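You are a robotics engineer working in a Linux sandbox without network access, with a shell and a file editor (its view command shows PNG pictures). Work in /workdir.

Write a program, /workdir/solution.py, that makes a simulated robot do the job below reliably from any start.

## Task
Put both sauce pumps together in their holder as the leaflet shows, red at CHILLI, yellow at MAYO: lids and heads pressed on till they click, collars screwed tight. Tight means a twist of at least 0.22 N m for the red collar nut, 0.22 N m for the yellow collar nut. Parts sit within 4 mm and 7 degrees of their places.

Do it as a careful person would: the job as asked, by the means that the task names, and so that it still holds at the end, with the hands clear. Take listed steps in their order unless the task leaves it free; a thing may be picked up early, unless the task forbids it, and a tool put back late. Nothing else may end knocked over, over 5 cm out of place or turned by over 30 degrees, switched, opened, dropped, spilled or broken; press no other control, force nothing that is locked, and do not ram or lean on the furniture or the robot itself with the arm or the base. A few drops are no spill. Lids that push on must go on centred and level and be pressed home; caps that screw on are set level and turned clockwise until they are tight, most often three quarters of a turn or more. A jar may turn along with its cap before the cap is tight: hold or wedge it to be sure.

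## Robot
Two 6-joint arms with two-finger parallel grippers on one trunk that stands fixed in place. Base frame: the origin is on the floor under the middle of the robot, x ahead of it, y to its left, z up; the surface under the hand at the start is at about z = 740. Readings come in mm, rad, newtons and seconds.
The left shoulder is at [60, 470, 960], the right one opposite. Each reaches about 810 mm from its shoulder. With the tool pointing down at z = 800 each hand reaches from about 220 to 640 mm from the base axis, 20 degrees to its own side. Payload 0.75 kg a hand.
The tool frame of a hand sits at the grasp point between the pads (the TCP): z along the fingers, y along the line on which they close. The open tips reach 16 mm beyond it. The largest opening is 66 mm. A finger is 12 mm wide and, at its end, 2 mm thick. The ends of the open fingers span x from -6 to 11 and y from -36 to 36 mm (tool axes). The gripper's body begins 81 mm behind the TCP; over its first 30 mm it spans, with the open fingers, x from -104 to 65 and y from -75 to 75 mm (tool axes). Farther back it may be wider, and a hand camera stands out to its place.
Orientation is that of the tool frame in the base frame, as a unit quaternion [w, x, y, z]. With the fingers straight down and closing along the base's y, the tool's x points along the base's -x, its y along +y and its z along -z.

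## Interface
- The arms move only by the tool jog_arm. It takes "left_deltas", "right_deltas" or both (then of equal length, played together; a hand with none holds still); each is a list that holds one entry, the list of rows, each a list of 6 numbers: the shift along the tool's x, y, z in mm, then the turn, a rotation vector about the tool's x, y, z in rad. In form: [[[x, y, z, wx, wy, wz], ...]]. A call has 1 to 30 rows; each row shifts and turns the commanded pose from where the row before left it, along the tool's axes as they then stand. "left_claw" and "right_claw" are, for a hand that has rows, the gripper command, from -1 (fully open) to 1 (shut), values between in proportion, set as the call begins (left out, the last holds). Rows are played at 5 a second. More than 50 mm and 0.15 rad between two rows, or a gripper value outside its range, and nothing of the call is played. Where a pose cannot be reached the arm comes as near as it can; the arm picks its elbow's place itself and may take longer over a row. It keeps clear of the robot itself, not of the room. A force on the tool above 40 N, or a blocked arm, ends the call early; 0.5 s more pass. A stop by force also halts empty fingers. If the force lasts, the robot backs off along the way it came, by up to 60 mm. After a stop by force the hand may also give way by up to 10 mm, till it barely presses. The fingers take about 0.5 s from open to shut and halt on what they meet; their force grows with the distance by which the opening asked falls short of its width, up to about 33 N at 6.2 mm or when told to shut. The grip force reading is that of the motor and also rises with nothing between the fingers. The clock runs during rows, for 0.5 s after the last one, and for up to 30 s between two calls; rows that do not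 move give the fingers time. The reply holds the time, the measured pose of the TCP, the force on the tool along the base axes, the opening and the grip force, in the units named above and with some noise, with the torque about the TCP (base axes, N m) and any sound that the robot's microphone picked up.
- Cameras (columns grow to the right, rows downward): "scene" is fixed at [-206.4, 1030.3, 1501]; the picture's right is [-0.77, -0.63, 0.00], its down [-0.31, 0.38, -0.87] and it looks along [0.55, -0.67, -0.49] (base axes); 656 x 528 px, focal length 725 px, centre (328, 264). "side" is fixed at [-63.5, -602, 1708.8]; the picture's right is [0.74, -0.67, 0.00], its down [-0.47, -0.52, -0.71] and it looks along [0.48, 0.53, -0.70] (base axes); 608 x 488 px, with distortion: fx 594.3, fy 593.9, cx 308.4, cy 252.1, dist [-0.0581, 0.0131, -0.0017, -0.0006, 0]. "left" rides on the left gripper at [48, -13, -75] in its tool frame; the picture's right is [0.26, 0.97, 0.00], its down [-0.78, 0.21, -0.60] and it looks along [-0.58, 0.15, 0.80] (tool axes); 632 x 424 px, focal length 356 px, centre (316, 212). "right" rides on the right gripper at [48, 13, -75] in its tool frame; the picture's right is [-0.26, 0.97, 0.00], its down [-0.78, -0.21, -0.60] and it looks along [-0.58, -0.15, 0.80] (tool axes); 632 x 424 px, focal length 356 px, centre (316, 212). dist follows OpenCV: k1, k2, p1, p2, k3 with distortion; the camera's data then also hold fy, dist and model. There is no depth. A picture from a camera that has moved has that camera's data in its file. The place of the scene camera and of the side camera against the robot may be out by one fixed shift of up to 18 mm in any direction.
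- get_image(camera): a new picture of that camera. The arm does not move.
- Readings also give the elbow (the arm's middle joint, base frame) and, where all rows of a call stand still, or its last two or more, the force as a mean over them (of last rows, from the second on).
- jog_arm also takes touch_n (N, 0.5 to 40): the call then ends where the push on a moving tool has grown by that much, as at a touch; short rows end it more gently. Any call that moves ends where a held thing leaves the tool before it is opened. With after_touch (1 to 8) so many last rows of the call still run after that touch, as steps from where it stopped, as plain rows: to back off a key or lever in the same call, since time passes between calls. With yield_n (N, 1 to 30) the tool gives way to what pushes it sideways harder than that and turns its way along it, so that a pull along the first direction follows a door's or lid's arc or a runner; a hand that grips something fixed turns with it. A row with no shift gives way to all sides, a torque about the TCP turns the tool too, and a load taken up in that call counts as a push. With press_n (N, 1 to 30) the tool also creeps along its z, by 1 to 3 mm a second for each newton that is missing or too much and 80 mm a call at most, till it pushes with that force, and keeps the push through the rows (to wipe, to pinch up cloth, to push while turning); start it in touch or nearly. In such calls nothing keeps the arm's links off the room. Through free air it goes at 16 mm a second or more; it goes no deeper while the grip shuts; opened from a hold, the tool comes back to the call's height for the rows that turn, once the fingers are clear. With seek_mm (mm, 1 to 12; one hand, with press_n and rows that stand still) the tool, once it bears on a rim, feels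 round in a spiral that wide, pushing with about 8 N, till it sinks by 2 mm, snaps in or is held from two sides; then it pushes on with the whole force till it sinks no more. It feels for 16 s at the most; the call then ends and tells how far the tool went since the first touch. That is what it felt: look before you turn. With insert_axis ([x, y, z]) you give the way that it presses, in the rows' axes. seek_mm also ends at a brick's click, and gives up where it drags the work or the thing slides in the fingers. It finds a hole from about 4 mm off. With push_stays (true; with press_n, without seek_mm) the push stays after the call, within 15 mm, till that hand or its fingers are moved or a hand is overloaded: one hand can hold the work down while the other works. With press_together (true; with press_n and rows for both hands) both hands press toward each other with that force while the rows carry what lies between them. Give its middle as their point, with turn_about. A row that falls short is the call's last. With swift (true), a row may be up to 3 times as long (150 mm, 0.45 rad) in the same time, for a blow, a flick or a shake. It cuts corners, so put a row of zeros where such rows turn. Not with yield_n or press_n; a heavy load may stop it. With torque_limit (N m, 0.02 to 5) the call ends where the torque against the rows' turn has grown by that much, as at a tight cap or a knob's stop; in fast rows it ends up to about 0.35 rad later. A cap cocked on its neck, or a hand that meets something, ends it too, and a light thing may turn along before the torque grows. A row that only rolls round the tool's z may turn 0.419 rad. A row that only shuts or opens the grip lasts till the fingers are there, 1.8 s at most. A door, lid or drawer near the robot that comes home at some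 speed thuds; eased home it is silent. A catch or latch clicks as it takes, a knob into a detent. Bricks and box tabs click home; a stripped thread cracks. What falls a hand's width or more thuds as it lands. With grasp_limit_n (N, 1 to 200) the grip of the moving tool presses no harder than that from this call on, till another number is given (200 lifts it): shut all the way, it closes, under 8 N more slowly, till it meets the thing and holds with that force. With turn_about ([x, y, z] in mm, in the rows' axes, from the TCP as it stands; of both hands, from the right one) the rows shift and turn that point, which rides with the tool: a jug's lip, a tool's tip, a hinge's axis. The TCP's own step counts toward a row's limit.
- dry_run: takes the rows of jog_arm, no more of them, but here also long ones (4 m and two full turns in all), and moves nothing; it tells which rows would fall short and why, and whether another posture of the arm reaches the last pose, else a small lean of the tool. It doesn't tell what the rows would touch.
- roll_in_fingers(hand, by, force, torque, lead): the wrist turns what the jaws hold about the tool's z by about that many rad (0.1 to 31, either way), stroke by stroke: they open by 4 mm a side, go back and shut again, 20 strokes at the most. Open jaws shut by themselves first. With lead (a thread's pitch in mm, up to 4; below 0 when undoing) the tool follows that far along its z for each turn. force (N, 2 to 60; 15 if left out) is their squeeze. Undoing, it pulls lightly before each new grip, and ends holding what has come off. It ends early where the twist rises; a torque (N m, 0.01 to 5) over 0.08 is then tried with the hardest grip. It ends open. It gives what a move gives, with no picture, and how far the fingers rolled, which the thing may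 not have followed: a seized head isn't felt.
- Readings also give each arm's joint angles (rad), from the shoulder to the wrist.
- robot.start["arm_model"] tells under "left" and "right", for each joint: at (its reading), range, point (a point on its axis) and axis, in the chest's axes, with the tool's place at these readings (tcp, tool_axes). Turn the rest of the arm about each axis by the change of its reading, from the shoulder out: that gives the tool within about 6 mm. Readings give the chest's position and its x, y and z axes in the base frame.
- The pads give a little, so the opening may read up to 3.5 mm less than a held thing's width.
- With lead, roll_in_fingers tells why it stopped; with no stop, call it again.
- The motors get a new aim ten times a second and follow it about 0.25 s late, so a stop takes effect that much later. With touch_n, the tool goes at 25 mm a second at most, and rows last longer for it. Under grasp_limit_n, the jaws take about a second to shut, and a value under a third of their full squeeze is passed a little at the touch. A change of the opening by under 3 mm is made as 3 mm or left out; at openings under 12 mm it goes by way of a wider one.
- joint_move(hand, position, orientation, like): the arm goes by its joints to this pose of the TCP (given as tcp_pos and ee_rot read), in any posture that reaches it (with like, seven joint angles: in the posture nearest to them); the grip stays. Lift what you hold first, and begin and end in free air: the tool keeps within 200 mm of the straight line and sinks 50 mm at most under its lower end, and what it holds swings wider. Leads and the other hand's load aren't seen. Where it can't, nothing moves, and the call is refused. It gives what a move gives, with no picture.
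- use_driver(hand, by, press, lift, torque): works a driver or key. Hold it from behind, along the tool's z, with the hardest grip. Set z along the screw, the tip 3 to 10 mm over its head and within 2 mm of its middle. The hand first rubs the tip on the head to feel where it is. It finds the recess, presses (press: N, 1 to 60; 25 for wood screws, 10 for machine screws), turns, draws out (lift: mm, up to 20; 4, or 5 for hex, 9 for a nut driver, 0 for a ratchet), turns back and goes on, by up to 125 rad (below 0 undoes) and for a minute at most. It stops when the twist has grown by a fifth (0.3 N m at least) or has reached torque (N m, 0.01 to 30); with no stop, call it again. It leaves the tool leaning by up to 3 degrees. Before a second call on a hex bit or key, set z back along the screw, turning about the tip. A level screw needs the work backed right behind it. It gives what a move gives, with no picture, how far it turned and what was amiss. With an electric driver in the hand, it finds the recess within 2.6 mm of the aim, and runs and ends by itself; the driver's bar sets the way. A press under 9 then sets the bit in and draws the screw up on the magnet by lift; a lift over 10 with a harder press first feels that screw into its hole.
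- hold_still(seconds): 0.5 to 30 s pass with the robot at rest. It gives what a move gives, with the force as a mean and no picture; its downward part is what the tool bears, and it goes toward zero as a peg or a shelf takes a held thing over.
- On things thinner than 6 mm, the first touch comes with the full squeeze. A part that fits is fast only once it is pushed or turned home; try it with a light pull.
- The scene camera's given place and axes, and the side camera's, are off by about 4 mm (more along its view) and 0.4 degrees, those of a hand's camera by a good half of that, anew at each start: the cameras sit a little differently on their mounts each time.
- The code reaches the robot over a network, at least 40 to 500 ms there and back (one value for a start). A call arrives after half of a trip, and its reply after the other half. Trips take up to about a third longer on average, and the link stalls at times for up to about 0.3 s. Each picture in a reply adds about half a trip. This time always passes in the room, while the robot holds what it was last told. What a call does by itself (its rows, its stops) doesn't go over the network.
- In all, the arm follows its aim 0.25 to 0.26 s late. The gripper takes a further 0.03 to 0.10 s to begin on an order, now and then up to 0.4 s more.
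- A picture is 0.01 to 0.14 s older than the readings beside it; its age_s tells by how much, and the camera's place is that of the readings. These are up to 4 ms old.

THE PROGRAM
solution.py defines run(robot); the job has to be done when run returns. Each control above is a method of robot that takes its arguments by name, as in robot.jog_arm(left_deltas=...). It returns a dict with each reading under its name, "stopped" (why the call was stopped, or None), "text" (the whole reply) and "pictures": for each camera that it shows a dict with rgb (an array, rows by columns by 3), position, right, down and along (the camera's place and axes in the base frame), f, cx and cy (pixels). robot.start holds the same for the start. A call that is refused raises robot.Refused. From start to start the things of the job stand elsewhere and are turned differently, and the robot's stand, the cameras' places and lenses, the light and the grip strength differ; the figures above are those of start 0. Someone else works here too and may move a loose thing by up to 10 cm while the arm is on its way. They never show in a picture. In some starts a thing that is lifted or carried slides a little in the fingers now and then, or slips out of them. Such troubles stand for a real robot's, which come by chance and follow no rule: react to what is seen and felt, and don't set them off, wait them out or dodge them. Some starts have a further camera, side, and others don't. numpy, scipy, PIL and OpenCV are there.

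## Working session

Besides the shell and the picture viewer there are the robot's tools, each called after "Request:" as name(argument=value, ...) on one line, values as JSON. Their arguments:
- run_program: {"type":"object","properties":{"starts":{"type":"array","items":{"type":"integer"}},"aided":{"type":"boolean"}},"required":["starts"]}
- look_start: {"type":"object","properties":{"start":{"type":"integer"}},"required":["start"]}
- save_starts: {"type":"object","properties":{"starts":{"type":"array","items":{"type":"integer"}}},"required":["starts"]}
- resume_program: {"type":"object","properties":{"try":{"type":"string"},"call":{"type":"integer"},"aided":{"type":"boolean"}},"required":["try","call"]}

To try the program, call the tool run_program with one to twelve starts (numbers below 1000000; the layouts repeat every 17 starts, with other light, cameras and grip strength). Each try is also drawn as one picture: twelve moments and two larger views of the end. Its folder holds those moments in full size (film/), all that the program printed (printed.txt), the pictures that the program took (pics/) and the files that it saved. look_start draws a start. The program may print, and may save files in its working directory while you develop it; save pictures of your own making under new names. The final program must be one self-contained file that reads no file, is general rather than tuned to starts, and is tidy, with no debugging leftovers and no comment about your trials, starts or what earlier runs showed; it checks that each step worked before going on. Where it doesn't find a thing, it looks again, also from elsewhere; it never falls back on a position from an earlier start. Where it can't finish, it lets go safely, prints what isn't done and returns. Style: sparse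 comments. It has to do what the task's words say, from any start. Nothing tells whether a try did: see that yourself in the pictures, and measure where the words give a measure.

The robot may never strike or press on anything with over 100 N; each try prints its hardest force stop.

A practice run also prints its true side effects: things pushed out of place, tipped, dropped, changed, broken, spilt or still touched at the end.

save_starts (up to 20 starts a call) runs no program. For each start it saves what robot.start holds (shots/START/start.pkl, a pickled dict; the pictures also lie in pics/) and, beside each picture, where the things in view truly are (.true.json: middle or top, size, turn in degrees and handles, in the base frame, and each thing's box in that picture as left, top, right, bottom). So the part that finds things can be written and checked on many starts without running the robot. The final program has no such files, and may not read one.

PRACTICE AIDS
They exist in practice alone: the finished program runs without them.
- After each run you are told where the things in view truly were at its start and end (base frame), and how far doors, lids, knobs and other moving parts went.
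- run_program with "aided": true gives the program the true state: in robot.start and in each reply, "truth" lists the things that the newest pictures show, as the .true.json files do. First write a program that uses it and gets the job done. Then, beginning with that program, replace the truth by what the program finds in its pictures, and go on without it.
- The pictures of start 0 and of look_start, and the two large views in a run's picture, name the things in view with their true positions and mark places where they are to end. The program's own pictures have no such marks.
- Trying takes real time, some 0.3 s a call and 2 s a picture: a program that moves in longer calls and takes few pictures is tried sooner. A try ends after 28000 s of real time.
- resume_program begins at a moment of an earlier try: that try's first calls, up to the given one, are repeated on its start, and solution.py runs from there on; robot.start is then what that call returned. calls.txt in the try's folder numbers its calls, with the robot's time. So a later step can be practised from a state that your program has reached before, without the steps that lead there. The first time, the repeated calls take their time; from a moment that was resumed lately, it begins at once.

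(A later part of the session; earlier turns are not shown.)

Request:
run_program(starts=[301,302,303,304,305,306,307,308,309,310,311,312])

```text
start 301: the program ran to its end; ended at 3125 s after 1674 calls; force stops 0; side effects: none; picture: runs/054_start301/film.png
truly, at the start (base frame, mm): twin pump holder middle [508.0, 21.0, 767.0], turned -85.0 degrees; red banded jar middle [661.0, 421.0, 803.0], turned -90.0 degrees; pump barrel middle [566.0, 435.0, 812.0], turned -90.0 degrees; valve ball middle [430.0, 422.0, 755.0], turned 97.0 degrees; return spring middle [587.0, 382.0, 772.0], turned 75.0 degrees; red plunger middle [540.0, -314.0, 786.0], turned -19.0 degrees; yellow banded jar middle [661.0, -269.0, 803.0], turned -90.0 degrees; pump barrel middle [566.0, -255.0, 812.0], turned -90.0 degrees; valve ball middle [487.0, -260.0, 755.0], turned 43.0 degrees; return spring middle [566.0, -395.0, 772.0], turned -90.0 degrees; yellow plunger middle [522.0, 382.0, 786.0], turned -55.0 degrees; red jar lid middle [661.0, -381.0, 762.0], turned -90.0 degrees; red collar nut middle [466.0, 433.0, 759.0], turned -90.0 degrees; red spout head middle [476.0, 294.0, 761.0], turned 163.0 degrees; yellow jar lid middle [661.0, 309.0, 762.0], turned -90.0 degrees; yellow collar nut middle [343.0, -286.0, 751.0], turned 124.0 degrees
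truly, at the end (base frame, mm): twin pump holder middle [509.0, 21.0, 767.0], turned -85.0 degrees; red banded jar middle [505.0, 78.0, 803.0], turned -53.0 degrees; pump barrel middle [506.0, 78.0, 823.0], turned -24.0 degrees; return spring middle [506.0, 78.0, 848.0], turned 104.0 degrees; red plunger middle [505.0, 78.0, 910.0], turned 56.0 degrees; yellow banded jar middle [513.0, -38.0, 803.0], turned -97.0 degrees; pump barrel middle [513.0, -38.0, 823.0], turned -152.0 degrees; valve ball middle [513.0, -38.0, 829.0], turned 128.0 degrees; return spring middle [513.0, -38.0, 848.0], turned -67.0 degrees; yellow plunger middle [512.0, -38.0, 910.0], turned -78.0 degrees; red jar lid middle [505.0, 78.0, 865.0], turned -23.0 degrees; red collar nut middle [505.0, 78.0, 881.0], turned 12.0 degrees; red spout head middle [486.0, 76.0, 950.0], turned -85.0 degrees; yellow jar lid middle [513.0, -38.0, 865.0], turned -106.0 degrees; yellow collar nut middle [513.0, -38.0, 881.0], turned 13.0 degrees; yellow spout head middle [493.0, -40.0, 949.0], turned -85.0 degrees
The red pump is assembled.
The yellow pump is assembled.

start 302: the program ran to its end; ended at 2321 s after 1550 calls; force stops 0; side effects: none; picture: runs/054_start302/film.png
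truly, at the start (base frame, mm): twin pump holder middle [514.0, -22.0, 767.0], turned -87.0 degrees; red banded jar middle [655.0, 462.0, 803.0], turned -91.0 degrees; pump barrel middle [594.0, 490.0, 766.0], turned 158.0 degrees; valve ball middle [497.0, 338.0, 755.0], turned 26.0 degrees; return spring middle [537.0, 308.0, 772.0], turned 83.0 degrees; red plunger middle [547.0, -351.0, 786.0], turned -17.0 degrees; yellow banded jar middle [661.0, -269.0, 803.0], turned -90.0 degrees; pump barrel middle [595.0, -252.0, 765.0], turned -35.0 degrees; valve ball middle [400.0, -318.0, 747.0], turned 133.0 degrees; return spring middle [547.0, -424.0, 772.0], turned 8.0 degrees; yellow plunger middle [559.0, 408.0, 786.0], turned -91.0 degrees; red jar lid middle [664.0, -396.0, 763.0], turned -64.0 degrees; red collar nut middle [498.0, 476.0, 759.0], turned -12.0 degrees; red spout head middle [493.0, 214.0, 753.0], turned -39.0 degrees; yellow jar lid middle [653.0, 350.0, 762.0], turned -91.0 degrees; yellow collar nut middle [483.0, -390.0, 759.0], turned 18.0 degrees
truly, at the end (base frame, mm): twin pump holder middle [514.0, -22.0, 767.0], turned -87.0 degrees; red banded jar middle [513.0, 35.0, 803.0], turned 170.0 degrees; pump barrel middle [513.0, 34.0, 823.0], turned 22.0 degrees; valve ball middle [513.0, 34.0, 829.0], turned 47.0 degrees; return spring middle [513.0, 34.0, 848.0], turned -12.0 degrees; red plunger middle [513.0, 35.0, 910.0], turned 40.0 degrees; yellow banded jar middle [518.0, -82.0, 803.0], turned -128.0 degrees; pump barrel middle [518.0, -82.0, 823.0], turned -152.0 degrees; valve ball middle [518.0, -82.0, 829.0], turned -31.0 degrees; return spring middle [519.0, -82.0, 848.0], turned 19.0 degrees; yellow plunger middle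 [519.0, -82.0, 910.0], turned -145.0 degrees; red jar lid middle [513.0, 35.0, 865.0], turned -100.0 degrees; red collar nut middle [513.0, 35.0, 881.0], turned -39.0 degrees; red spout head middle [494.0, 34.0, 950.0], turned -87.0 degrees; yellow jar lid middle [518.0, -82.0, 865.0], turned -106.0 degrees; yellow collar nut middle [518.0, -82.0, 881.0], turned 57.0 degrees
the red nut is no longer where it was; trying again
The red pump is assembled.
The yellow pump is assembled.

start 303: the program ran to its end; ended at 2692 s after 1712 calls; force stops 0; side effects: none; picture: runs/054_start303/film.png
truly, at the start (base frame, mm): twin pump holder middle [434.0, 42.0, 767.0], turned -5.0 degrees; red banded jar middle [651.0, 383.0, 803.0], turned -88.0 degrees; pump barrel middle [511.0, 293.0, 763.0], turned 87.0 degrees; valve ball middle [478.0, 248.0, 755.0], turned -108.0 degrees; return spring middle [517.0, 246.0, 772.0], turned -176.0 degrees; red plunger middle [566.0, -375.0, 786.0], turned -90.0 degrees; yellow banded jar middle [659.0, -307.0, 803.0], turned 11.0 degrees; pump barrel middle [537.0, -295.0, 764.0], turned -8.0 degrees; valve ball middle [404.0, -374.0, 747.0], turned 145.0 degrees; return spring middle [566.0, -445.0, 772.0], turned -90.0 degrees; yellow plunger middle [541.0, 358.0, 786.0], turned 164.0 degrees; red jar lid middle [661.0, -431.0, 762.0], turned -90.0 degrees; red collar nut middle [455.0, 387.0, 759.0], turned -88.0 degrees; red spout head middle [444.0, 183.0, 753.0], turned -105.0 degrees; yellow jar lid middle [656.0, 271.0, 762.0], turned -88.0 degrees; yellow collar nut middle [464.0, -331.0, 759.0], turned -127.0 degrees
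truly, at the end (base frame, mm): twin pump holder middle [434.0, 42.0, 767.0], turned -5.0 degrees; red banded jar middle [377.0, 48.0, 803.0], turned -107.0 degrees; pump barrel middle [378.0, 48.0, 823.0], turned 70.0 degrees; return spring middle [379.0, 47.0, 848.0], turned 94.0 degrees; red plunger middle [378.0, 48.0, 910.0], turned 34.0 degrees; yellow banded jar middle [491.0, 37.0, 803.0], turned -33.0 degrees; pump barrel middle [491.0, 37.0, 823.0], turned 44.0 degrees; valve ball middle [491.0, 37.0, 829.0], turned -150.0 degrees; return spring middle [492.0, 37.0, 848.0], turned 168.0 degrees; yellow plunger middle [491.0, 37.0, 910.0], turned 24.0 degrees; red jar lid middle [377.0, 48.0, 865.0], turned -78.0 degrees; red collar nut middle [377.0, 48.0, 881.0], turned -114.0 degrees; red spout head middle [376.0, 29.0, 950.0], turned -5.0 degrees; yellow jar lid middle [491.0, 37.0, 865.0], turned 164.0 degrees; yellow collar nut middle [491.0, 37.0, 881.0], turned -113.0 degrees; yellow spout head middle [490.0, 18.0, 950.0], turned -4.0 degrees
The red pump is assembled.
The yellow pump is assembled.

start 304: the program ran to its end; ended at 2264 s after 1439 calls; force stops 0; side effects: none; picture: runs/054_start304/film.png
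truly, at the start (base frame, mm): twin pump holder middle [486.0, 32.0, 767.0], turned -93.0 degrees; red banded jar middle [661.0, 471.0, 803.0], turned -90.0 degrees; pump barrel middle [566.0, 485.0, 812.0], turned -90.0 degrees; valve ball middle [383.0, 457.0, 747.0], turned 67.0 degrees; return spring middle [760.0, 521.0, 750.0], turned 94.0 degrees; red plunger middle [552.0, -242.0, 786.0], turned 72.0 degrees; yellow banded jar middle [661.0, -219.0, 803.0], turned -90.0 degrees; pump barrel middle [592.0, -167.0, 774.0], turned 175.0 degrees; valve ball middle [387.0, -203.0, 747.0], turned -3.0 degrees; return spring middle [540.0, -325.0, 772.0], turned 82.0 degrees; yellow plunger middle [527.0, 431.0, 786.0], turned -87.0 degrees; red jar lid middle [661.0, -331.0, 762.0], turned -90.0 degrees; red collar nut middle [466.0, 483.0, 759.0], turned -90.0 degrees; red spout head middle [497.0, 262.0, 753.0], turned 66.0 degrees; yellow jar lid middle [661.0, 359.0, 762.0], turned -90.0 degrees; yellow collar nut middle [370.0, -273.0, 751.0], turned 76.0 degrees
truly, at the end (base frame, mm): twin pump holder middle [486.0, 32.0, 767.0], turned -93.0 degrees; red banded jar middle [490.0, 89.0, 803.0], turned 128.0 degrees; pump barrel middle [490.0, 89.0, 823.0], turned 129.0 degrees; valve ball middle [490.0, 89.0, 829.0], turned -92.0 degrees; return spring middle [490.0, 89.0, 848.0], turned 16.0 degrees; red plunger middle [490.0, 89.0, 910.0], turned -76.0 degrees; yellow banded jar middle [483.0, -24.0, 803.0], turned 157.0 degrees; pump barrel middle [483.0, -25.0, 823.0], turned 40.0 degrees; return spring middle [482.0, -25.0, 848.0], turned 17.0 degrees; yellow plunger middle [483.0, -25.0, 910.0], turned 163.0 degrees; red jar lid middle [490.0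, 89.0, 865.0], turned 133.0 degrees; red collar nut middle [490.0, 89.0, 881.0], turned 162.0 degrees; red spout head middle [471.0, 90.0, 949.0], turned -94.0 degrees; yellow jar lid middle [483.0, -24.0, 865.0], turned 141.0 degrees; yellow collar nut middle [483.0, -24.0, 881.0], turned -141.0 degrees; yellow spout head middle [463.0, -23.0, 950.0], turned -94.0 degrees
The red pump is assembled.
The yellow pump is assembled.

start 305: the program ran to its end; ended at 3543 s after 2069 calls; force stops 0; side effects: none; picture: runs/054_start305/film.png
truly, at the start (base frame, mm): twin pump holder middle [517.0, 0.0, 767.0], turned 113.0 degrees; red banded jar middle [708.0, 435.0, 803.0], turned -91.0 degrees; pump barrel middle [613.0, 450.0, 812.0], turned -91.0 degrees; valve ball middle [426.0, 328.0, 747.0], turned 9.0 degrees; return spring middle [614.0, 333.0, 772.0], turned 104.0 degrees; red plunger middle [570.0, -414.0, 786.0], turned 35.0 degrees; yellow banded jar middle [684.0, -264.0, 803.0], turned -79.0 degrees; pump barrel middle [586.0, -291.0, 763.0], turned 4.0 degrees; valve ball middle [478.0, -269.0, 755.0], turned 27.0 degrees; return spring middle [637.0, -358.0, 772.0], turned -47.0 degrees; yellow plunger middle [568.0, 365.0, 786.0], turned -136.0 degrees; red jar lid middle [711.0, -381.0, 762.0], turned -90.0 degrees; red collar nut middle [513.0, 449.0, 759.0], turned -91.0 degrees; red spout head middle [510.0, 296.0, 762.0], turned 2.0 degrees; yellow jar lid middle [707.0, 323.0, 762.0], turned -91.0 degrees; yellow collar nut middle [300.0, -232.0, 751.0], turned -133.0 degrees
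truly, at the end (base frame, mm): twin pump holder middle [517.0, 0.0, 767.0], turned 113.0 degrees; red banded jar middle [708.0, 435.0, 803.0], turned -91.0 degrees; pump barrel middle [613.0, 450.0, 812.0], turned -91.0 degrees; valve ball middle [426.0, 328.0, 747.0], turned 9.0 degrees; return spring middle [614.0, 333.0, 772.0], turned 104.0 degrees; red plunger middle [570.0, -414.0, 786.0], turned 35.0 degrees; yellow banded jar middle [684.0, -264.0, 803.0], turned -79.0 degrees; pump barrel middle [586.0, -291.0, 763.0], turned 4.0 degrees; valve ball middle [478.0, -269.0, 755.0], turned 27.0 degrees; return spring middle [637.0, -358.0, 772.0], turned -47.0 degrees; yellow plunger middle [568.0, 365.0, 786.0], turned -136.0 degrees; red jar lid middle [711.0, -381.0, 762.0], turned -90.0 degrees; red collar nut middle [513.0, 449.0, 759.0], turned -91.0 degrees; red spout head middle [510.0, 296.0, 762.0], turned 2.0 degrees; yellow jar lid middle [707.0, 323.0, 762.0], turned -91.0 degrees; yellow collar nut middle [300.0, -232.0, 751.0], turned -133.0 degrees
the holder is nowhere to be seen; trying again
the holder is nowhere to be seen; trying again
the holder is nowhere to be seen; trying again
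the holder is nowhere to be seen; trying again
the holder is nowhere to be seen; trying again
the holder is nowhere to be seen; trying again
the holder is nowhere to be seen; trying again
the holder is nowhere to be seen; trying again
the holder is nowhere to be seen; trying again
the holder is nowhere to be seen; trying again
the holder is nowhere to be seen; trying again
the holder is nowhere to be seen; trying again
Giving up: the jar of the red pump could not be fitted.
Not done on the red pump: jar, lid, barrel, ball, spring, plunger, nut, head.
Not done on the yellow pump: jar, lid, barrel, ball, spring, plunger, nut, head.

start 306: the program ran to its end; ended at 3235 s after 1961 calls; force stops 0; side effects: none; picture: runs/054_start306/film.png
truly, at the start (base frame, mm): twin pump holder middle [480.0, 108.0, 767.0], turned 151.0 degrees; red banded jar middle [717.0, 480.0, 803.0], turned 92.0 degrees; pump barrel middle [616.0, 485.0, 812.0], turned -90.0 degrees; valve ball middle [440.0, 281.0, 747.0], turned 23.0 degrees; return spring middle [609.0, 365.0, 772.0], turned 12.0 degrees; red plunger middle [624.0, -144.0, 778.0], turned 7.0 degrees; yellow banded jar middle [711.0, -219.0, 803.0], turned -90.0 degrees; pump barrel middle [625.0, -251.0, 769.0], turned -33.0 degrees; valve ball middle [488.0, -230.0, 755.0], turned 167.0 degrees; return spring middle [584.0, -372.0, 772.0], turned 57.0 degrees; yellow plunger middle [616.0, 415.0, 786.0], turned -90.0 degrees; red jar lid middle [711.0, -331.0, 762.0], turned -90.0 degrees; red collar nut middle [516.0, 483.0, 759.0], turned -90.0 degrees; red spout head middle [340.0, 312.0, 753.0], turned -114.0 degrees; yellow jar lid middle [711.0, 359.0, 762.0], turned -90.0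 degrees; yellow collar nut middle [336.0, -182.0, 751.0], turned -171.0 degrees
truly, at the end (base frame, mm): twin pump holder middle [480.0, 108.0, 767.0], turned 151.0 degrees; red banded jar middle [533.0, 80.0, 803.0], turned -41.0 degrees; pump barrel middle [429.0, 137.0, 823.0], turned 117.0 degrees; valve ball middle [429.0, 137.0, 829.0], turned -164.0 degrees; return spring middle [430.0, 138.0, 848.0], turned -145.0 degrees; red plunger middle [534.0, 81.0, 910.0], turned -113.0 degrees; yellow banded jar middle [430.0, 137.0, 803.0], turned 173.0 degrees; pump barrel middle [534.0, 81.0, 823.0], turned 64.0 degrees; return spring middle [534.0, 82.0, 848.0], turned -100.0 degrees; yellow plunger middle [429.0, 138.0, 910.0], turned 114.0 degrees; red jar lid middle [533.0, 80.0, 865.0], turned 156.0 degrees; red collar nut middle [533.0, 80.0, 881.0], turned 143.0 degrees; red spout head middle [543.0, 98.0, 950.0], turned 151.0 degrees; yellow jar lid middle [430.0, 137.0, 865.0], turned 131.0 degrees; yellow collar nut middle [430.0, 137.0, 881.0], turned 33.0 degrees; yellow spout head middle [439.0, 154.0, 950.0], turned 150.0 degrees
the barrel is no longer where it was; trying again
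the left arm does not get to its goal; trying again
The red pump is assembled.
The yellow pump is assembled.

start 307: the program ran to its end; ended at 2412 s after 1681 calls; force stops 0; side effects: none; picture: runs/054_start307/film.png
truly, at the start (base frame, mm): twin pump holder middle [502.0, -10.0, 767.0], turned 89.0 degrees; red banded jar middle [661.0, 421.0, 803.0], turned -90.0 degrees; pump barrel middle [567.0, 461.0, 765.0], turned 117.0 degrees; valve ball middle [385.0, 311.0, 747.0], turned -54.0 degrees; return spring middle [566.0, 295.0, 772.0], turned -90.0 degrees; red plunger middle [540.0, -334.0, 786.0], turned 64.0 degrees; yellow banded jar middle [661.0, -269.0, 803.0], turned -90.0 degrees; pump barrel middle [566.0, -255.0, 812.0], turned -90.0 degrees; valve ball middle [404.0, -298.0, 747.0], turned 128.0 degrees; return spring middle [538.0, -385.0, 772.0], turned -145.0 degrees; yellow plunger middle [511.0, 372.0, 786.0], turned -62.0 degrees; red jar lid middle [678.0, -384.0, 763.0], turned -109.0 degrees; red collar nut middle [466.0, 433.0, 759.0], turned -90.0 degrees; red spout head middle [378.0, 234.0, 753.0], turned -84.0 degrees; yellow jar lid middle [652.0, 314.0, 762.0], turned 101.0 degrees; yellow collar nut middle [492.0, -252.0, 759.0], turned 65.0 degrees
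truly, at the end (base frame, mm): twin pump holder middle [502.0, -10.0, 767.0], turned 89.0 degrees; red banded jar middle [501.0, -69.0, 803.0], turned 121.0 degrees; pump barrel middle [504.0, 48.0, 823.0], turned 126.0 degrees; valve ball middle [504.0, 48.0, 829.0], turned 1.0 degrees; return spring middle [504.0, 49.0, 848.0], turned -167.0 degrees; red plunger middle [501.0, -70.0, 910.0], turned -8.0 degrees; yellow banded jar middle [504.0, 48.0, 803.0], turned -86.0 degrees; pump barrel middle [501.0, -70.0, 823.0], turned 128.0 degrees; valve ball middle [501.0, -70.0, 829.0], turned -110.0 degrees; return spring middle [500.0, -70.0, 848.0], turned 109.0 degrees; yellow plunger middle [504.0, 48.0, 910.0], turned -33.0 degrees; red jar lid middle [501.0, -69.0, 865.0], turned 137.0 degrees; red collar nut middle [501.0, -69.0, 881.0], turned 129.0 degrees; red spout head middle [520.0, -70.0, 950.0], turned 89.0 degrees; yellow jar lid middle [504.0, 48.0, 865.0], turned 66.0 degrees; yellow collar nut middle [504.0, 48.0, 881.0], turned -10.0 degrees
the left arm fell short; trying again
the red head is no longer where it was; trying again
The red pump is assembled.
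The yellow pump is assembled.

start 308: the program ran to its end; ended at 2895 s after 1891 calls; force stops 0; side effects: none; picture: runs/054_start308/film.png
truly, at the start (base frame, mm): twin pump holder middle [481.0, 97.0, 767.0], turned -30.0 degrees; red banded jar middle [711.0, 421.0, 803.0], turned -90.0 degrees; pump barrel middle [642.0, 514.0, 761.0], turned 45.0 degrees; valve ball middle [418.0, 303.0, 747.0], turned -149.0 degrees; return spring middle [566.0, 286.0, 772.0], turned -13.0 degrees; red plunger middle [585.0, -427.0, 786.0], turned 107.0 degrees; yellow banded jar middle [738.0, -288.0, 803.0], turned -93.0 degrees; pump barrel middle [644.0, -269.0, 812.0], turned -93.0 degrees; valve ball middle [479.0, -312.0, 747.0], turned -23.0 degrees; return spring middle [637.0, -435.0, 772.0], turned -48.0 degrees; yellow plunger middle [586.0, 352.0, 786.0], turned -145.0 degrees; red jar lid middle [732.0, -400.0, 762.0], turned -93.0 degrees; red collar nut middle [539.0, 436.0, 759.0], turned -166.0 degrees; red spout head middle [509.0, 297.0, 761.0], turned 176.0 degrees; yellow jar lid middle [711.0, 309.0, 762.0], turned -90.0 degrees; yellow collar nut middle [409.0, -263.0, 751.0], turned -36.0 degrees
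truly, at the end (base frame, mm): twin pump holder middle [481.0, 97.0, 767.0], turned -30.0 degrees; red banded jar middle [430.0, 125.0, 803.0], turned 95.0 degrees; pump barrel middle [430.0, 125.0, 823.0], turned -10.0 degrees; valve ball middle [430.0, 125.0, 829.0], turned 55.0 degrees; return spring middle [430.0, 124.0, 848.0], turned 152.0 degrees; red plunger middle [430.0, 124.0, 910.0], turned -88.0 degrees; yellow banded jar middle [533.0, 68.0, 803.0], turned -113.0 degrees; pump barrel middle [533.0, 67.0, 823.0], turned -161.0 degrees; valve ball middle [533.0, 67.0, 829.0], turned 177.0 degrees; return spring middle [534.0, 68.0, 848.0], turned -114.0 degrees; yellow plunger middle [533.0, 67.0, 910.0], turned 141.0 degrees; red jar lid middle [430.0, 125.0, 865.0], turned 141.0 degrees; red collar nut middle [430.0, 125.0, 881.0], turned 0.0 degrees; red spout head middle [420.0, 107.0, 950.0], turned -29.0 degrees; yellow jar lid middle [533.0, 68.0, 865.0], turned 178.0 degrees; yellow collar nut middle [533.0, 68.0, 881.0], turned -46.0 degrees
the yellow head has been moved; trying again
the right arm does not get to its goal; trying again
The red pump is assembled.
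The yellow pump is assembled.

start 309: the program ran to its end; ended at 3792 s after 1973 calls; force stops 0; side effects: none; picture: runs/054_start309/film.png
truly, at the start (base frame, mm): twin pump holder middle [489.0, -72.0, 767.0], turned 18.0 degrees; red banded jar middle [711.0, 421.0, 803.0], turned -90.0 degrees; pump barrel middle [593.0, 461.0, 772.0], turned -168.0 degrees; valve ball middle [533.0, 213.0, 747.0], turned -150.0 degrees; return spring middle [637.0, 281.0, 772.0], turned -173.0 degrees; red plunger middle [616.0, -325.0, 786.0], turned -90.0 degrees; yellow banded jar middle [711.0, -269.0, 803.0], turned -90.0 degrees; pump barrel middle [616.0, -255.0, 812.0], turned -90.0 degrees; valve ball middle [464.0, -316.0, 764.0], turned 62.0 degrees; return spring middle [604.0, -473.0, 750.0], turned 177.0 degrees; yellow plunger middle [579.0, 327.0, 786.0], turned 168.0 degrees; red jar lid middle [711.0, -381.0, 762.0], turned -90.0 degrees; red collar nut middle [516.0, 433.0, 759.0], turned -90.0 degrees; red spout head middle [433.0, 228.0, 753.0], turned 57.0 degrees; yellow jar lid middle [711.0, 309.0, 762.0], turned -90.0 degrees; yellow collar nut middle [550.0, -284.0, 759.0], turned -12.0 degrees
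truly, at the end (base frame, mm): twin pump holder middle [489.0, -73.0, 767.0], turned 18.0 degrees; red banded jar middle [432.0, -90.0, 803.0], turned 29.0 degrees; pump barrel middle [545.0, -56.0, 823.0], turned -13.0 degrees; return spring middle [545.0, -56.0, 848.0], turned 120.0 degrees; red plunger middle [432.0, -90.0, 910.0], turned 103.0 degrees; yellow banded jar middle [545.0, -56.0, 803.0], turned -145.0 degrees; pump barrel middle [432.0, -91.0, 823.0], turned 92.0 degrees; valve ball middle [432.0, -91.0, 829.0], turned -3.0 degrees; return spring middle [433.0, -91.0, 848.0], turned 55.0 degrees; yellow plunger middle [545.0, -57.0, 910.0], turned 81.0 degrees; red jar lid middle [432.0, -90.0, 865.0], turned 83.0 degrees; red collar nut middle [432.0, -90.0, 881.0], turned 88.0 degrees; red spout head middle [438.0, -109.0, 949.0], turned 18.0 degrees; yellow jar lid middle [545.0, -56.0, 865.0], turned -162.0 degrees; yellow collar nut middle [545.0, -56.0, 881.0], turned -132.0 degrees; yellow spout head middle [551.0, -75.0, 950.0], turned 18.0 degrees
The red pump is assembled.
The yellow pump is assembled.

start 310: the program ran to its end; ended at 3205 s after 2132 calls; force stops 0; side effects: none; picture: runs/054_start310/film.png
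truly, at the start (base frame, mm): twin pump holder middle [500.0, 100.0, 767.0], turned -80.0 degrees; red banded jar middle [661.0, 471.0, 803.0], turned -90.0 degrees; pump barrel middle [553.0, 463.0, 763.0], turned 47.0 degrees; valve ball middle [431.0, 391.0, 755.0], turned -55.0 degrees; return spring middle [594.0, 494.0, 772.0], turned 8.0 degrees; red plunger middle [593.0, -452.0, 749.0], turned -26.0 degrees; yellow banded jar middle [661.0, -219.0, 803.0], turned -90.0 degrees; pump barrel middle [559.0, -179.0, 765.0], turned -65.0 degrees; valve ball middle [373.0, -294.0, 747.0], turned -60.0 degrees; return spring middle [588.0, -319.0, 772.0], turned 17.0 degrees; yellow plunger middle [521.0, 376.0, 786.0], turned -54.0 degrees; red jar lid middle [661.0, -331.0, 762.0], turned -90.0 degrees; red collar nut middle [466.0, 483.0, 759.0], turned -90.0 degrees; red spout head middle [450.0, 289.0, 757.0], turned -158.0 degrees; yellow jar lid middle [661.0, 359.0, 762.0], turned -90.0 degrees; yellow collar nut middle [356.0, -196.0, 751.0], turned -99.0 degrees
truly, at the end (base frame, mm): twin pump holder middle [500.0, 100.0, 767.0], turned -80.0 degrees; red banded jar middle [491.0, 156.0, 803.0], turned -75.0 degrees; pump barrel middle [492.0, 156.0, 823.0], turned 124.0 degrees; valve ball middle [492.0, 156.0, 829.0], turned -92.0 degrees; return spring middle [492.0, 157.0, 848.0], turned 16.0 degrees; red plunger middle [491.0, 156.0, 910.0], turned 98.0 degrees; yellow banded jar middle [511.0, 42.0, 803.0], turned -127.0 degrees; pump barrel middle [511.0, 42.0, 823.0], turned 51.0 degrees; valve ball middle [511.0, 42.0, 829.0], turned 8.0 degrees; return spring middle [511.0, 42.0, 848.0], turned 23.0 degrees; yellow plunger middle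 [511.0, 41.0, 910.0], turned 160.0 degrees; red jar lid middle [491.0, 156.0, 865.0], turned -14.0 degrees; red collar nut middle [491.0, 156.0, 881.0], turned -88.0 degrees; red spout head middle [472.0, 152.0, 949.0], turned -80.0 degrees; yellow jar lid middle [511.0, 42.0, 865.0], turned 178.0 degrees; yellow collar nut middle [511.0, 42.0, 881.0], turned -72.0 degrees
the barrel slipped out of the fingers; trying again
the red plunger slipped out of the fingers; trying again
the red plunger slipped out of the fingers; trying again
the left hand has no room there; trying again
the left hand has no room there; trying again
The red pump is assembled.
The yellow pump is assembled.

start 311: the program ran to its end; ended at 3436 s after 2272 calls; force stops 0; side effects: none; picture: runs/054_start311/film.png
truly, at the start (base frame, mm): twin pump holder middle [495.0, -77.0, 767.0], turned -83.0 degrees; red banded jar middle [661.0, 321.0, 803.0], turned -90.0 degrees; pump barrel middle [559.0, 362.0, 763.0], turned 86.0 degrees; valve ball middle [434.0, 110.0, 747.0], turned -81.0 degrees; return spring middle [545.0, 216.0, 772.0], turned -138.0 degrees; red plunger middle [566.0, -425.0, 786.0], turned -90.0 degrees; yellow banded jar middle [661.0, -369.0, 803.0], turned -90.0 degrees; pump barrel middle [535.0, -335.0, 767.0], turned 148.0 degrees; valve ball middle [396.0, -404.0, 747.0], turned -71.0 degrees; return spring middle [566.0, -495.0, 772.0], turned -90.0 degrees; yellow plunger middle [515.0, 280.0, 786.0], turned 89.0 degrees; red jar lid middle [661.0, -481.0, 762.0], turned -90.0 degrees; red collar nut middle [466.0, 333.0, 759.0], turned -90.0 degrees; red spout head middle [349.0, 328.0, 753.0], turned -96.0 degrees;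 yellow jar lid middle [661.0, 209.0, 762.0], turned -90.0 degrees; yellow collar nut middle [498.0, -495.0, 759.0], turned 100.0 degrees
truly, at the end (base frame, mm): twin pump holder middle [495.0, -77.0, 767.0], turned -83.0 degrees; red banded jar middle [487.0, -21.0, 803.0], turned 163.0 degrees; pump barrel middle [487.0, -21.0, 823.0], turned 3.0 degrees; valve ball middle [487.0, -21.0, 829.0], turned 65.0 degrees; return spring middle [487.0, -22.0, 848.0], turned 73.0 degrees; red plunger middle [487.0, -21.0, 910.0], turned -143.0 degrees; yellow banded jar middle [500.0, -136.0, 803.0], turned -25.0 degrees; pump barrel middle [500.0, -137.0, 823.0], turned 146.0 degrees; valve ball middle [500.0, -137.0, 829.0], turned -4.0 degrees; return spring middle [500.0, -137.0, 848.0], turned -46.0 degrees; yellow plunger middle [501.0, -136.0, 910.0], turned 133.0 degrees; red jar lid middle [487.0, -21.0, 865.0], turned -151.0 degrees; red collar nut middle [487.0, -21.0, 881.0], turned 62.0 degrees; red spout head middle [468.0, -24.0, 951.0], turned -83.0 degrees; yellow jar lid middle [500.0, -136.0, 865.0], turned 179.0 degrees; yellow collar nut middle [500.0, -136.0, 881.0], turned 130.0 degrees
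the barrel is no longer where it was; trying again
the red nut is no longer where it was; trying again
The red pump is assembled.
The yellow pump is assembled.

start 312: the program ran to its end; ended at 3083 s after 1838 calls; force stops 0; side effects: none; picture: runs/054_start312/film.png
truly, at the start (base frame, mm): twin pump holder middle [468.0, -62.0, 767.0], turned 179.0 degrees; red banded jar middle [661.0, 421.0, 803.0], turned -90.0 degrees; pump barrel middle [561.0, 463.0, 765.0], turned 74.0 degrees; valve ball middle [508.0, 352.0, 755.0], turned 95.0 degrees; return spring middle [544.0, 308.0, 772.0], turned 12.0 degrees; red plunger middle [566.0, -325.0, 786.0], turned -90.0 degrees; yellow banded jar middle [661.0, -269.0, 803.0], turned -90.0 degrees; pump barrel middle [566.0, -255.0, 812.0], turned -90.0 degrees; valve ball middle [394.0, -354.0, 747.0], turned 38.0 degrees; return spring middle [575.0, -366.0, 772.0], turned -54.0 degrees; yellow plunger middle [585.0, 278.0, 786.0], turned 46.0 degrees; red jar lid middle [661.0, -381.0, 762.0], turned -90.0 degrees; red collar nut middle [466.0, 433.0, 759.0], turned -90.0 degrees; red spout head middle [351.0, 245.0, 753.0], turned 62.0 degrees; yellow jar lid middle [661.0, 309.0, 762.0], turned -90.0 degrees; yellow collar nut middle [482.0, -266.0, 759.0], turned -160.0 degrees
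truly, at the end (base frame, mm): twin pump holder middle [468.0, -62.0, 767.0], turned 179.0 degrees; red banded jar middle [525.0, -65.0, 803.0], turned 160.0 degrees; pump barrel middle [409.0, -62.0, 823.0], turned 86.0 degrees; valve ball middle [409.0, -62.0, 829.0], turned -39.0 degrees; return spring middle [408.0, -62.0, 848.0], turned -41.0 degrees; red plunger middle [525.0, -64.0, 910.0], turned 167.0 degrees; yellow banded jar middle [409.0, -62.0, 803.0], turned -59.0 degrees; pump barrel middle [525.0, -65.0, 823.0], turned 168.0 degrees; return spring middle [524.0, -65.0, 848.0], turned -152.0 degrees; yellow plunger middle [409.0, -61.0, 910.0], turned 11.0 degrees; red jar lid middle [525.0, -65.0, 865.0], turned -132.0 degrees; red collar nut middle [525.0, -65.0, 881.0], turned 105.0 degrees; red spout head middle [525.0, -45.0, 950.0], turned 180.0 degrees; yellow jar lid middle [409.0, -62.0, 865.0], turned -66.0 degrees; yellow collar nut middle [409.0, -62.0, 881.0], turned -94.0 degrees; yellow spout head middle [409.0, -42.0, 950.0], turned 179.0 degrees
the right hand missed its grip; trying again
the red nut is no longer where it was; trying again
The red pump is assembled.
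The yellow pump is assembled.
```

```bash
cd /workdir; ls; ls runs | tail -15; ls runs/054_start305 runs/054_start305/pics | head -60; cat runs/054_start305/printed.txt | head -40; wc -l solution.py src/*
```

```text
__pycache__
exp
final_v1.py
pics
runs
shots
solution.py
src
src_bak1
src_bak2
src_bak3
src_bak4
src_bak5
src_bak6
src_bak7
start0
tools
view
sv104.pkl
sv105.pkl
sv106.pkl
sv107.pkl
sv108.pkl
sv109.pkl
sv110.pkl
sv111.pkl
sv112.pkl
sv113.pkl
sv114.pkl
sv115.pkl
sv116.pkl
sv117.pkl
sv118.pkl
runs/054_start305:
calls.txt
film
film.png
pics
printed.txt
solution.py

runs/054_start305/pics:
000_left.json
000_left.png
000_right.json
000_right.png
000_scene.json
000_scene.png
000_side.json
000_side.png
011_left.json
011_left.png
014_left.json
014_left.png
018_left.json
018_left.png
023_left.json
023_left.png
028_left.json
028_left.png
033_left.json
033_left.png
038_left.json
038_left.png
041_left.json
041_left.png
046_left.json
046_left.png
049_left.json
049_left.png
055_left.json
055_left.png
064_right.json
064_right.png
067_right.json
067_right.png
071_right.json
071_right.png
076_right.json
076_right.png
081_right.json
081_right.png
086_right.json
086_right.png
091_right.json
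091_right.png
094_right.json
094_right.png
099_right.json
099_right.png
1000_right.json
1000_right.png
1004_right.json
the holder is nowhere to be seen; trying again
the holder is nowhere to be seen; trying again
the holder is nowhere to be seen; trying again
the holder is nowhere to be seen; trying again
the holder is nowhere to be seen; trying again
the holder is nowhere to be seen; trying again
the holder is nowhere to be seen; trying again
the holder is nowhere to be seen; trying again
the holder is nowhere to be seen; trying again
the holder is nowhere to be seen; trying again
the holder is nowhere to be seen; trying again
the holder is nowhere to be seen; trying again
Giving up: the jar of the red pump could not be fitted.
Not done on the red pump: jar, lid, barrel, ball, spring, plunger, nut, head.
Not done on the yellow pump: jar, lid, barrel, ball, spring, plunger, nut, head.
  2184 solution.py
   279 src/a_geom.py
   123 src/b_parts.py
    90 src/c_kin.py
   309 src/d_view.py
   236 src/e_arm.py
   254 src/f_find.py
   299 src/g_plan.py
   594 src/h_job.py
  4368 total
```

```bash
cd /workdir; cat src/f_find.py
```

```text
# ---------------------------------------------------------------- finding things

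WOOD = np.array([0.2, 0.35])
PROBES = 100
# The share of its outline that has to show for a thing to count as seen, and as possibly seen.
SEEN, GLIMPSED = 0.36, 0.26
COLOURED = ("jar", "lid", "nut", "head", "plunger")
STOCK = ([("tray", "blue"), ("tray", "blue"), ("leaflet", "grey"), ("holder", "grey")],
         [*itertools.product(COLOURED, WELLS)], [*itertools.product(("barrel", "spring", "ball"), ("grey", "grey"))])
# Large things are known by their footprint, at the heights where all views from above show their colour.
FOOTPRINT_HEIGHTS = {"leaflet": (2, 4), "holder": (53, 55), "jar": (66, 86)}
LYING_TILTS = {"barrel": (86, 78, 98), "spring": (90,), "plunger": (94,)}
# What points down, in a part's own frame, when it has fallen over.
FALLEN = {"jar": [X], "lid": [Z], "nut": [Z, X], "head": [Z - 0.1 * Y, X - 0.27 * Y, -X - 0.27 * Y]}
# The heights on the holder and the pumps at which a fallen part may come to lie.
LEDGES = {"holder": HOLDER_TOP, "jar": 110, "lid": 12}
TOP_OF_BAND = Shape(Box((-42, -30, 59), (-37, 30, 99)))


def balance_colours(arm, views):
    table = grid(np.arange(260, 400, 10), np.arange(-450, 450, 10), [TABLE])
    shades = np.log(np.concatenate([sample(v.rgb, v.project(table))[v.shows(table)] for v in views if v.arm is arm]) + 6.0)
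    shades = shades[shades[:, 0] <= max(np.log(245), np.quantile(shades[:, 0], 0.1))]
    arm.cast = np.median(shades[:, :2] - shades[:, 1:], 0) - WOOD


def table_spots(pitch):
    xs = np.arange(230, 820, pitch)
    return grid(xs, np.arange(-640, 640, pitch), [TABLE]).reshape(len(xs), -1, 3)


def over(thing, P):
    return (np.abs(unapply(thing.T, P)[..., :2]) < thing.shape.high[:2]).all(-1)


def floor_height(P, things):
    height = np.full(P.shape[:-1], TABLE)
    for tray in (t for t in things if t.kind == "tray"):
        height[over(tray, P)] = TABLE + TRAY_FLOOR
    return height


@functools.cache
def probes(kind):
    """Points in the coloured part of a thing, and points just outside it."""
    shape = TOP_OF_BAND if kind == "band" else SHAPES[kind]
    margin = min(3 + 0.15 * shape.reach, 14)
    low, high = shape.low - 2 * margin, shape.high + 2 * margin
    low[2], high[2] = FOOTPRINT_HEIGHTS.get(kind, (low[2], high[2]))
    P = np.random.default_rng(0).uniform(low, high, (20000, 3))
    distance = shape.distance(P * [1, 1, 0] + 2 * Z if kind in FOOTPRINT_HEIGHTS else P)
    if kind == "jar":
        distance = norm(P[:, :2]) - 15
    return P[distance < 0][:PROBES], P[np.abs(distance - 1.1 * margin) < 0.9 * margin][:PROBES]


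def rests(kind):
    """The ways a thing may rest on a floor: each a height of its middle, its turns and how loosely it keeps to them."""
    shape = SHAPES[kind]
    turns = {"leaflet": range(-12, 13, 2), "holder": range(0, 180, 6), "head": range(0, 360, 15)}
    if kind != "barrel":
        yield shape.middle[2] - min(shape.low[2], 0), yaws(turns.get(kind, [0])), STANDING
    if kind == "ball":
        yield shape.high[2] + 8, yaws([0]), STANDING + 3 * np.r_[Z, 0 * Z]
    for tilt in LYING_TILTS.get(kind, ()):
        yield 0.9 * shape.high[0], yaws(range(0, 360, 15)) @ rot(tilt * DEG * Y), LOOSE


def falls(kind):
    shape = SHAPES[kind]
    for R in (swing(down, -Z) for down in FALLEN.get(kind, ())):
        yield ((shape.middle - shape.hull) @ R[2]).max(), yaws(range(0, 360, 15)) @ R, LOOSE


def best_views(views, thing, count=7):
    worth = {v: v.shows(apply(thing.place, thing.shape.hull)).mean() / norm(v.eye - thing.middle) for v in views}
    return sorted((v for v in views if worth[v] > 0), key=worth.get, reverse=True)[:count]


def resting_spread(thing):
    if thing.kind == "ball":
        return STANDING + 2 * np.r_[Z, 0 * Z]
    return STANDING if abs(thing.axis[2]) > 0.998 else LOOSE * [0.6, 0.6, 0.2, 0.3, 0.3, 0.6]


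def support(share, points):
    return share * points / (points + 15)


def match(thing, spread, views, others, about=None):
    """Fits a roughly placed thing; returns how well it is borne out, from 0 to 1."""
    for scale in (1, 0.5):
        align([thing], scale * thing.freedoms(np.minimum(spread, [99] * 3 + [14 / thing.shape.reach] * 3), about), views, others)
    found = fit({thing: spread}, views, others, (5, 3, 2), slack=(0.7, 0.1 * DEG))
    reset(views)
    return support(*found[thing])


def match_resting(thing, spread, views, others):
    """The same, but a standing part that fits poorly may also stand askew on something."""
    share, level = match(thing, spread, views, others), thing.T
    if spread is STANDING and thing.kind in COLOURED and 0.15 < share < 0.5:
        askew = match(thing, LOOSE, views, others) - 0.15
        share, thing.T = (askew, thing.T) if askew > share else (share, level)
    return share


def find_spout(thing, views, others):
    """Turns a head about its axis till its spout matches."""
    for reach in (48, 24) if thing.kind == "head" else ():
        align([thing], np.r_[0 * Z, 15 * DEG * thing.T[:3, 2]][None], views, others, reach)


def room(thing, P):
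    return thing.shape.distance(unapply(thing.place, P))


def push_out(thing, trays):
    """Moves a thing's estimate out of the table, and a ball's out of the trays too."""
    for tray in trays * 3 if thing.kind == "ball" else ():
        gap = room(tray, thing.middle)
        thing.T = shifted(thing.T, max(thing.shape.high[2] - gap, 0) * unit(room(tray, thing.middle + 0.5 * np.eye(3)) - gap))
    thing.T = shifted(thing.T, max(TABLE - thing.foot, 0) * Z)


def gleams(kind, barrel, view):
    """Whether a view down a barrel shows the glint of a ball, or the bright ring of a spring's top coil."""
    height, radii = (77, np.arange(0, 4.6, 0.5)) if kind == "ball" else (113, np.arange(8.5, 10.6, 0.5))
    plane = barrel.at(height) + grid(*[np.arange(-15, 15.1, 0.5)] * 2, [0]).reshape(61, 61, 3)
    shade = np.log(sample(blurred(view.rgb.mean(2), 0.7), view.project(plane)) + 25)
    thin = cv2.morphologyEx(shade, cv2.MORPH_TOPHAT, cv2.getStructuringElement(cv2.MORPH_ELLIPSE, (7, 7)))
    spokes = sample(thin, 30 + 2 * np.multiply.outer(radii, heading(np.arange(0, 360, 10) * DEG)[:, :2])).max(0)
    return np.quantile(spokes, 0.95 if kind == "ball" else 0.5) > 0.17


class Search:
    """Looks for one more thing in the pixels that the known things leave unexplained."""

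    def __init__(self, views, known, kind, colour, ways, ledges=()):
        self.views, self.known, self.kind, self.colour = views, known, kind, colour
        self.ways, self.ledges = list(ways(kind)), ledges
        self.patch = "band" if kind == "jar" and ways is falls else kind
        cues = {"ball": ["glitter"], "spring": ["glitter"], "leaflet": ["grey", *WELLS]}.get(kind, [colour])
        masks = (v.uncovered([t for t in known if t not in ledges], kind in SEATS) for v in views)
        self.evidence = [cv2.merge([np.max([v.tints[cue] for cue in cues], 0) * free, free]) for v, free in zip(views, masks)]

    def filled(self, P):
        """How far the views agree that the colour is at each point; a jar shows it on the wall before its axis."""
        cells = np.rint(P.reshape(-1, 3) / 2)
        _, first, back = np.unique(cells @ [1, 1e4, 1e8], return_index=True, return_inverse=True)
        cells, votes = 2 * cells[first], np.zeros((len(first), 2))
        for view, evidence in zip(self.views, self.evidence):
            shown = cells + 40 * unit((view.eye - cells) * [1, 1, 0]) if self.patch == "jar" else cells
            weight = (350 / np.maximum(norm(cells - view.eye), 300)) ** 2
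            votes += sample(evidence, view.project(shown), cv2.INTER_NEAREST) * weight[:, None]
        return ((votes[:, 0] / 255 + 0.1) / (votes[:, 1] + 0.4))[back].reshape(P.shape[:-1]) ** 2

    def scores(self, centres, turns, count):
        inside, outside = probes(self.patch)
        P = (np.r_[inside[:count], outside[:count]] - inside.mean(0)) @ np.swapaxes(turns, -1, -2)
        filled = self.filled(centres[..., None, :] + P)
        return filled[..., :count].mean(-1) - 0.95 * filled[..., count:].mean(-1)

    def tray_guesses(self):
        spots = table_spots(4)
        blue = (self.filled(spots + TRAY_RIM * Z) > 0.06) & (floor_height(spots, self.known) == TABLE)
        patches = ndimage.label(ndimage.binary_opening(ndimage.binary_closing(blue, iterations=3), iterations=2))[0]
        if patches.any():
            patch = spots[patches == np.bincount(patches[patches > 0]).argmax()]
            R = rot(wrap(4 * cv2.minAreaRect(patch[:, :2].astype(np.float32))[2] * DEG) / 4 * Z)
            low, high = np.quantile(patch @ R, [0.005, 0.995], 0)
            for aside in (0, -10, 10):
                yield 1, pose(R @ [low[0] + SHAPES["tray"].high[0], (low[1] + high[1]) / 2 + aside, TABLE], R), STANDING

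    def guesses(self):
        shape, inside, found = SHAPES[self.kind], probes(self.patch)[0], []
        core = inside.mean(0)
        spots = table_spots(8 if shape.reach > 65 else 4).reshape(-1, 3)
        spots[:, 2] = floor_height(spots, self.known)
        spots = np.concatenate([spots[over(t, spots)] * (X + Y) + t.at(LEDGES[t.kind]) * Z for t in self.ledges] or [spots])
        for height, turns, spread in self.ways:
            centres = spots + (height + (turns[0] @ (core - shape.middle))[2]) * Z
            likely = self.filled(centres[:, None] + ((inside[:5] - core) @ turns[0].T if self.kind in ("leaflet", "lid", "nut") else 0)).mean(1)
            centres = centres[np.argsort(-likely)[:np.clip((likely > 0.2).sum(), 1, max(400, 6 * int(shape.reach)))]]
            rough = self.scores(centres[:, None], turns, 14)
            i, j = np.unravel_index(np.argsort(-rough, None)[:400], rough.shape)
            found += zip(self.scores(centres[i], turns[j], PROBES), centres[i], turns[j], itertools.repeat(spread))
        tried, marks = [], shape.hull if self.kind == "head" else shape.hull * Z
        for score, centre, R, spread in sorted(found, key=lambda f: -f[0]):
            T = pose(centre - R @ core, R)
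            if all(norm(apply(T, marks) - other).max() > 12 for other in tried):
                tried.append(apply(T, marks))
                yield score, T, spread

    def best(self):
        """The guess that its colour and edges bear out best, if any."""
        found = [(0.05, None)]
        guesses = self.tray_guesses() if self.kind == "tray" else itertools.islice(self.guesses(), 10)
        if self.kind == "barrel":
            guesses = [(0.7, t.T @ pose(SOCKET), STANDING) for t in self.known if t.kind == "tray"] + list(guesses)
        for score, T, spread in guesses:
            if 0.72 * score > max(f[0] for f in found):
                thing = Thing(self.kind, self.colour, T)
                share = match_resting(thing, spread, best_views(self.views, thing), self.known)
                free = all(room(other, apply(thing.T, probes(self.patch)[0])).mean() > 2 for other in self.known)
                if free and share > (0.15 if self.kind in HIDDEN else GLIMPSED):
                    found.append((score * share, thing))
        return max(found, key=lambda f: f[0])[1]


def likeliest_pose(part, views, others, ledges=()):
    """The pose that explains most edges, out of the part's own and those found afresh, at rest or fallen over."""
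    rivals = [Search(views, others, part.kind, part.colour, ways, on).best() for ways in (rests, falls) for on in {(), ledges}]
    found = [(0, part.T)]
    for thing in filter(None, [Thing(part.kind, part.colour, part.T), *rivals]):
        near = best_views(views, thing)
        share = match_resting(thing, resting_spread(thing), near, others)
        points = sum(len(view.outline(thing, others)[0]) for view in near)
        found.append((points * share ** 2 * (thing in rivals or share > SEEN), thing.T))
    return max(found, key=lambda f: f[0])[1]


def label_evidence(T, views, others):
    """How well the two labels show where they would be with the holder at this pose."""
    seen = [[0.25]]
    for colour, x in WELLS.items():
        P = apply(T, grid(x + np.arange(-24, 25, 8), [-60], [22, 28, 34]))
        for view in views:
            if unit(unapply(T, view.eye) + 60 * Y)[1] < -0.15:
                seen.append(sample(view.tints[colour], view.project(P))[view.unhidden(P, others)] / 255)
    return np.concatenate(seen).mean()


def recognise(arms, views, known):
    """Adds the things that are not yet known, the large ones first; where none is known, calibrates the arms too."""
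    things, belief = [], None
    if not known:
        belief = arms, calibrate(arms, views) / 3
        for arm in {v.arm for v in views}:
            balance_colours(arm, views)
    for group in STOCK:
        for ways in (rests, falls):
            missing = collections.Counter(group) - collections.Counter((t.kind, t.colour) for t in known + things)
            for kind, colour in missing.elements():
                things += filter(None, [Search(views, known + things, kind, colour, ways).best()])
        spreads = {t: STANDING if t.axis[2] > 0.998 and t.kind != "head" else LOOSE / 3 for t in things}
        fit(spreads, views, known, (8, 6, 4, 3, 2), slack=(0.25, 0.05 * DEG), belief=belief)
        reset(views)
    for holder in (t for t in things if t.kind == "holder"):
        others = [t for t in things if t is not holder]
        holder.T = max(holder.T, holder.T @ pose(R=rot(np.pi * Z)), key=lambda T: label_evidence(T, views, others))
    return known + things
```

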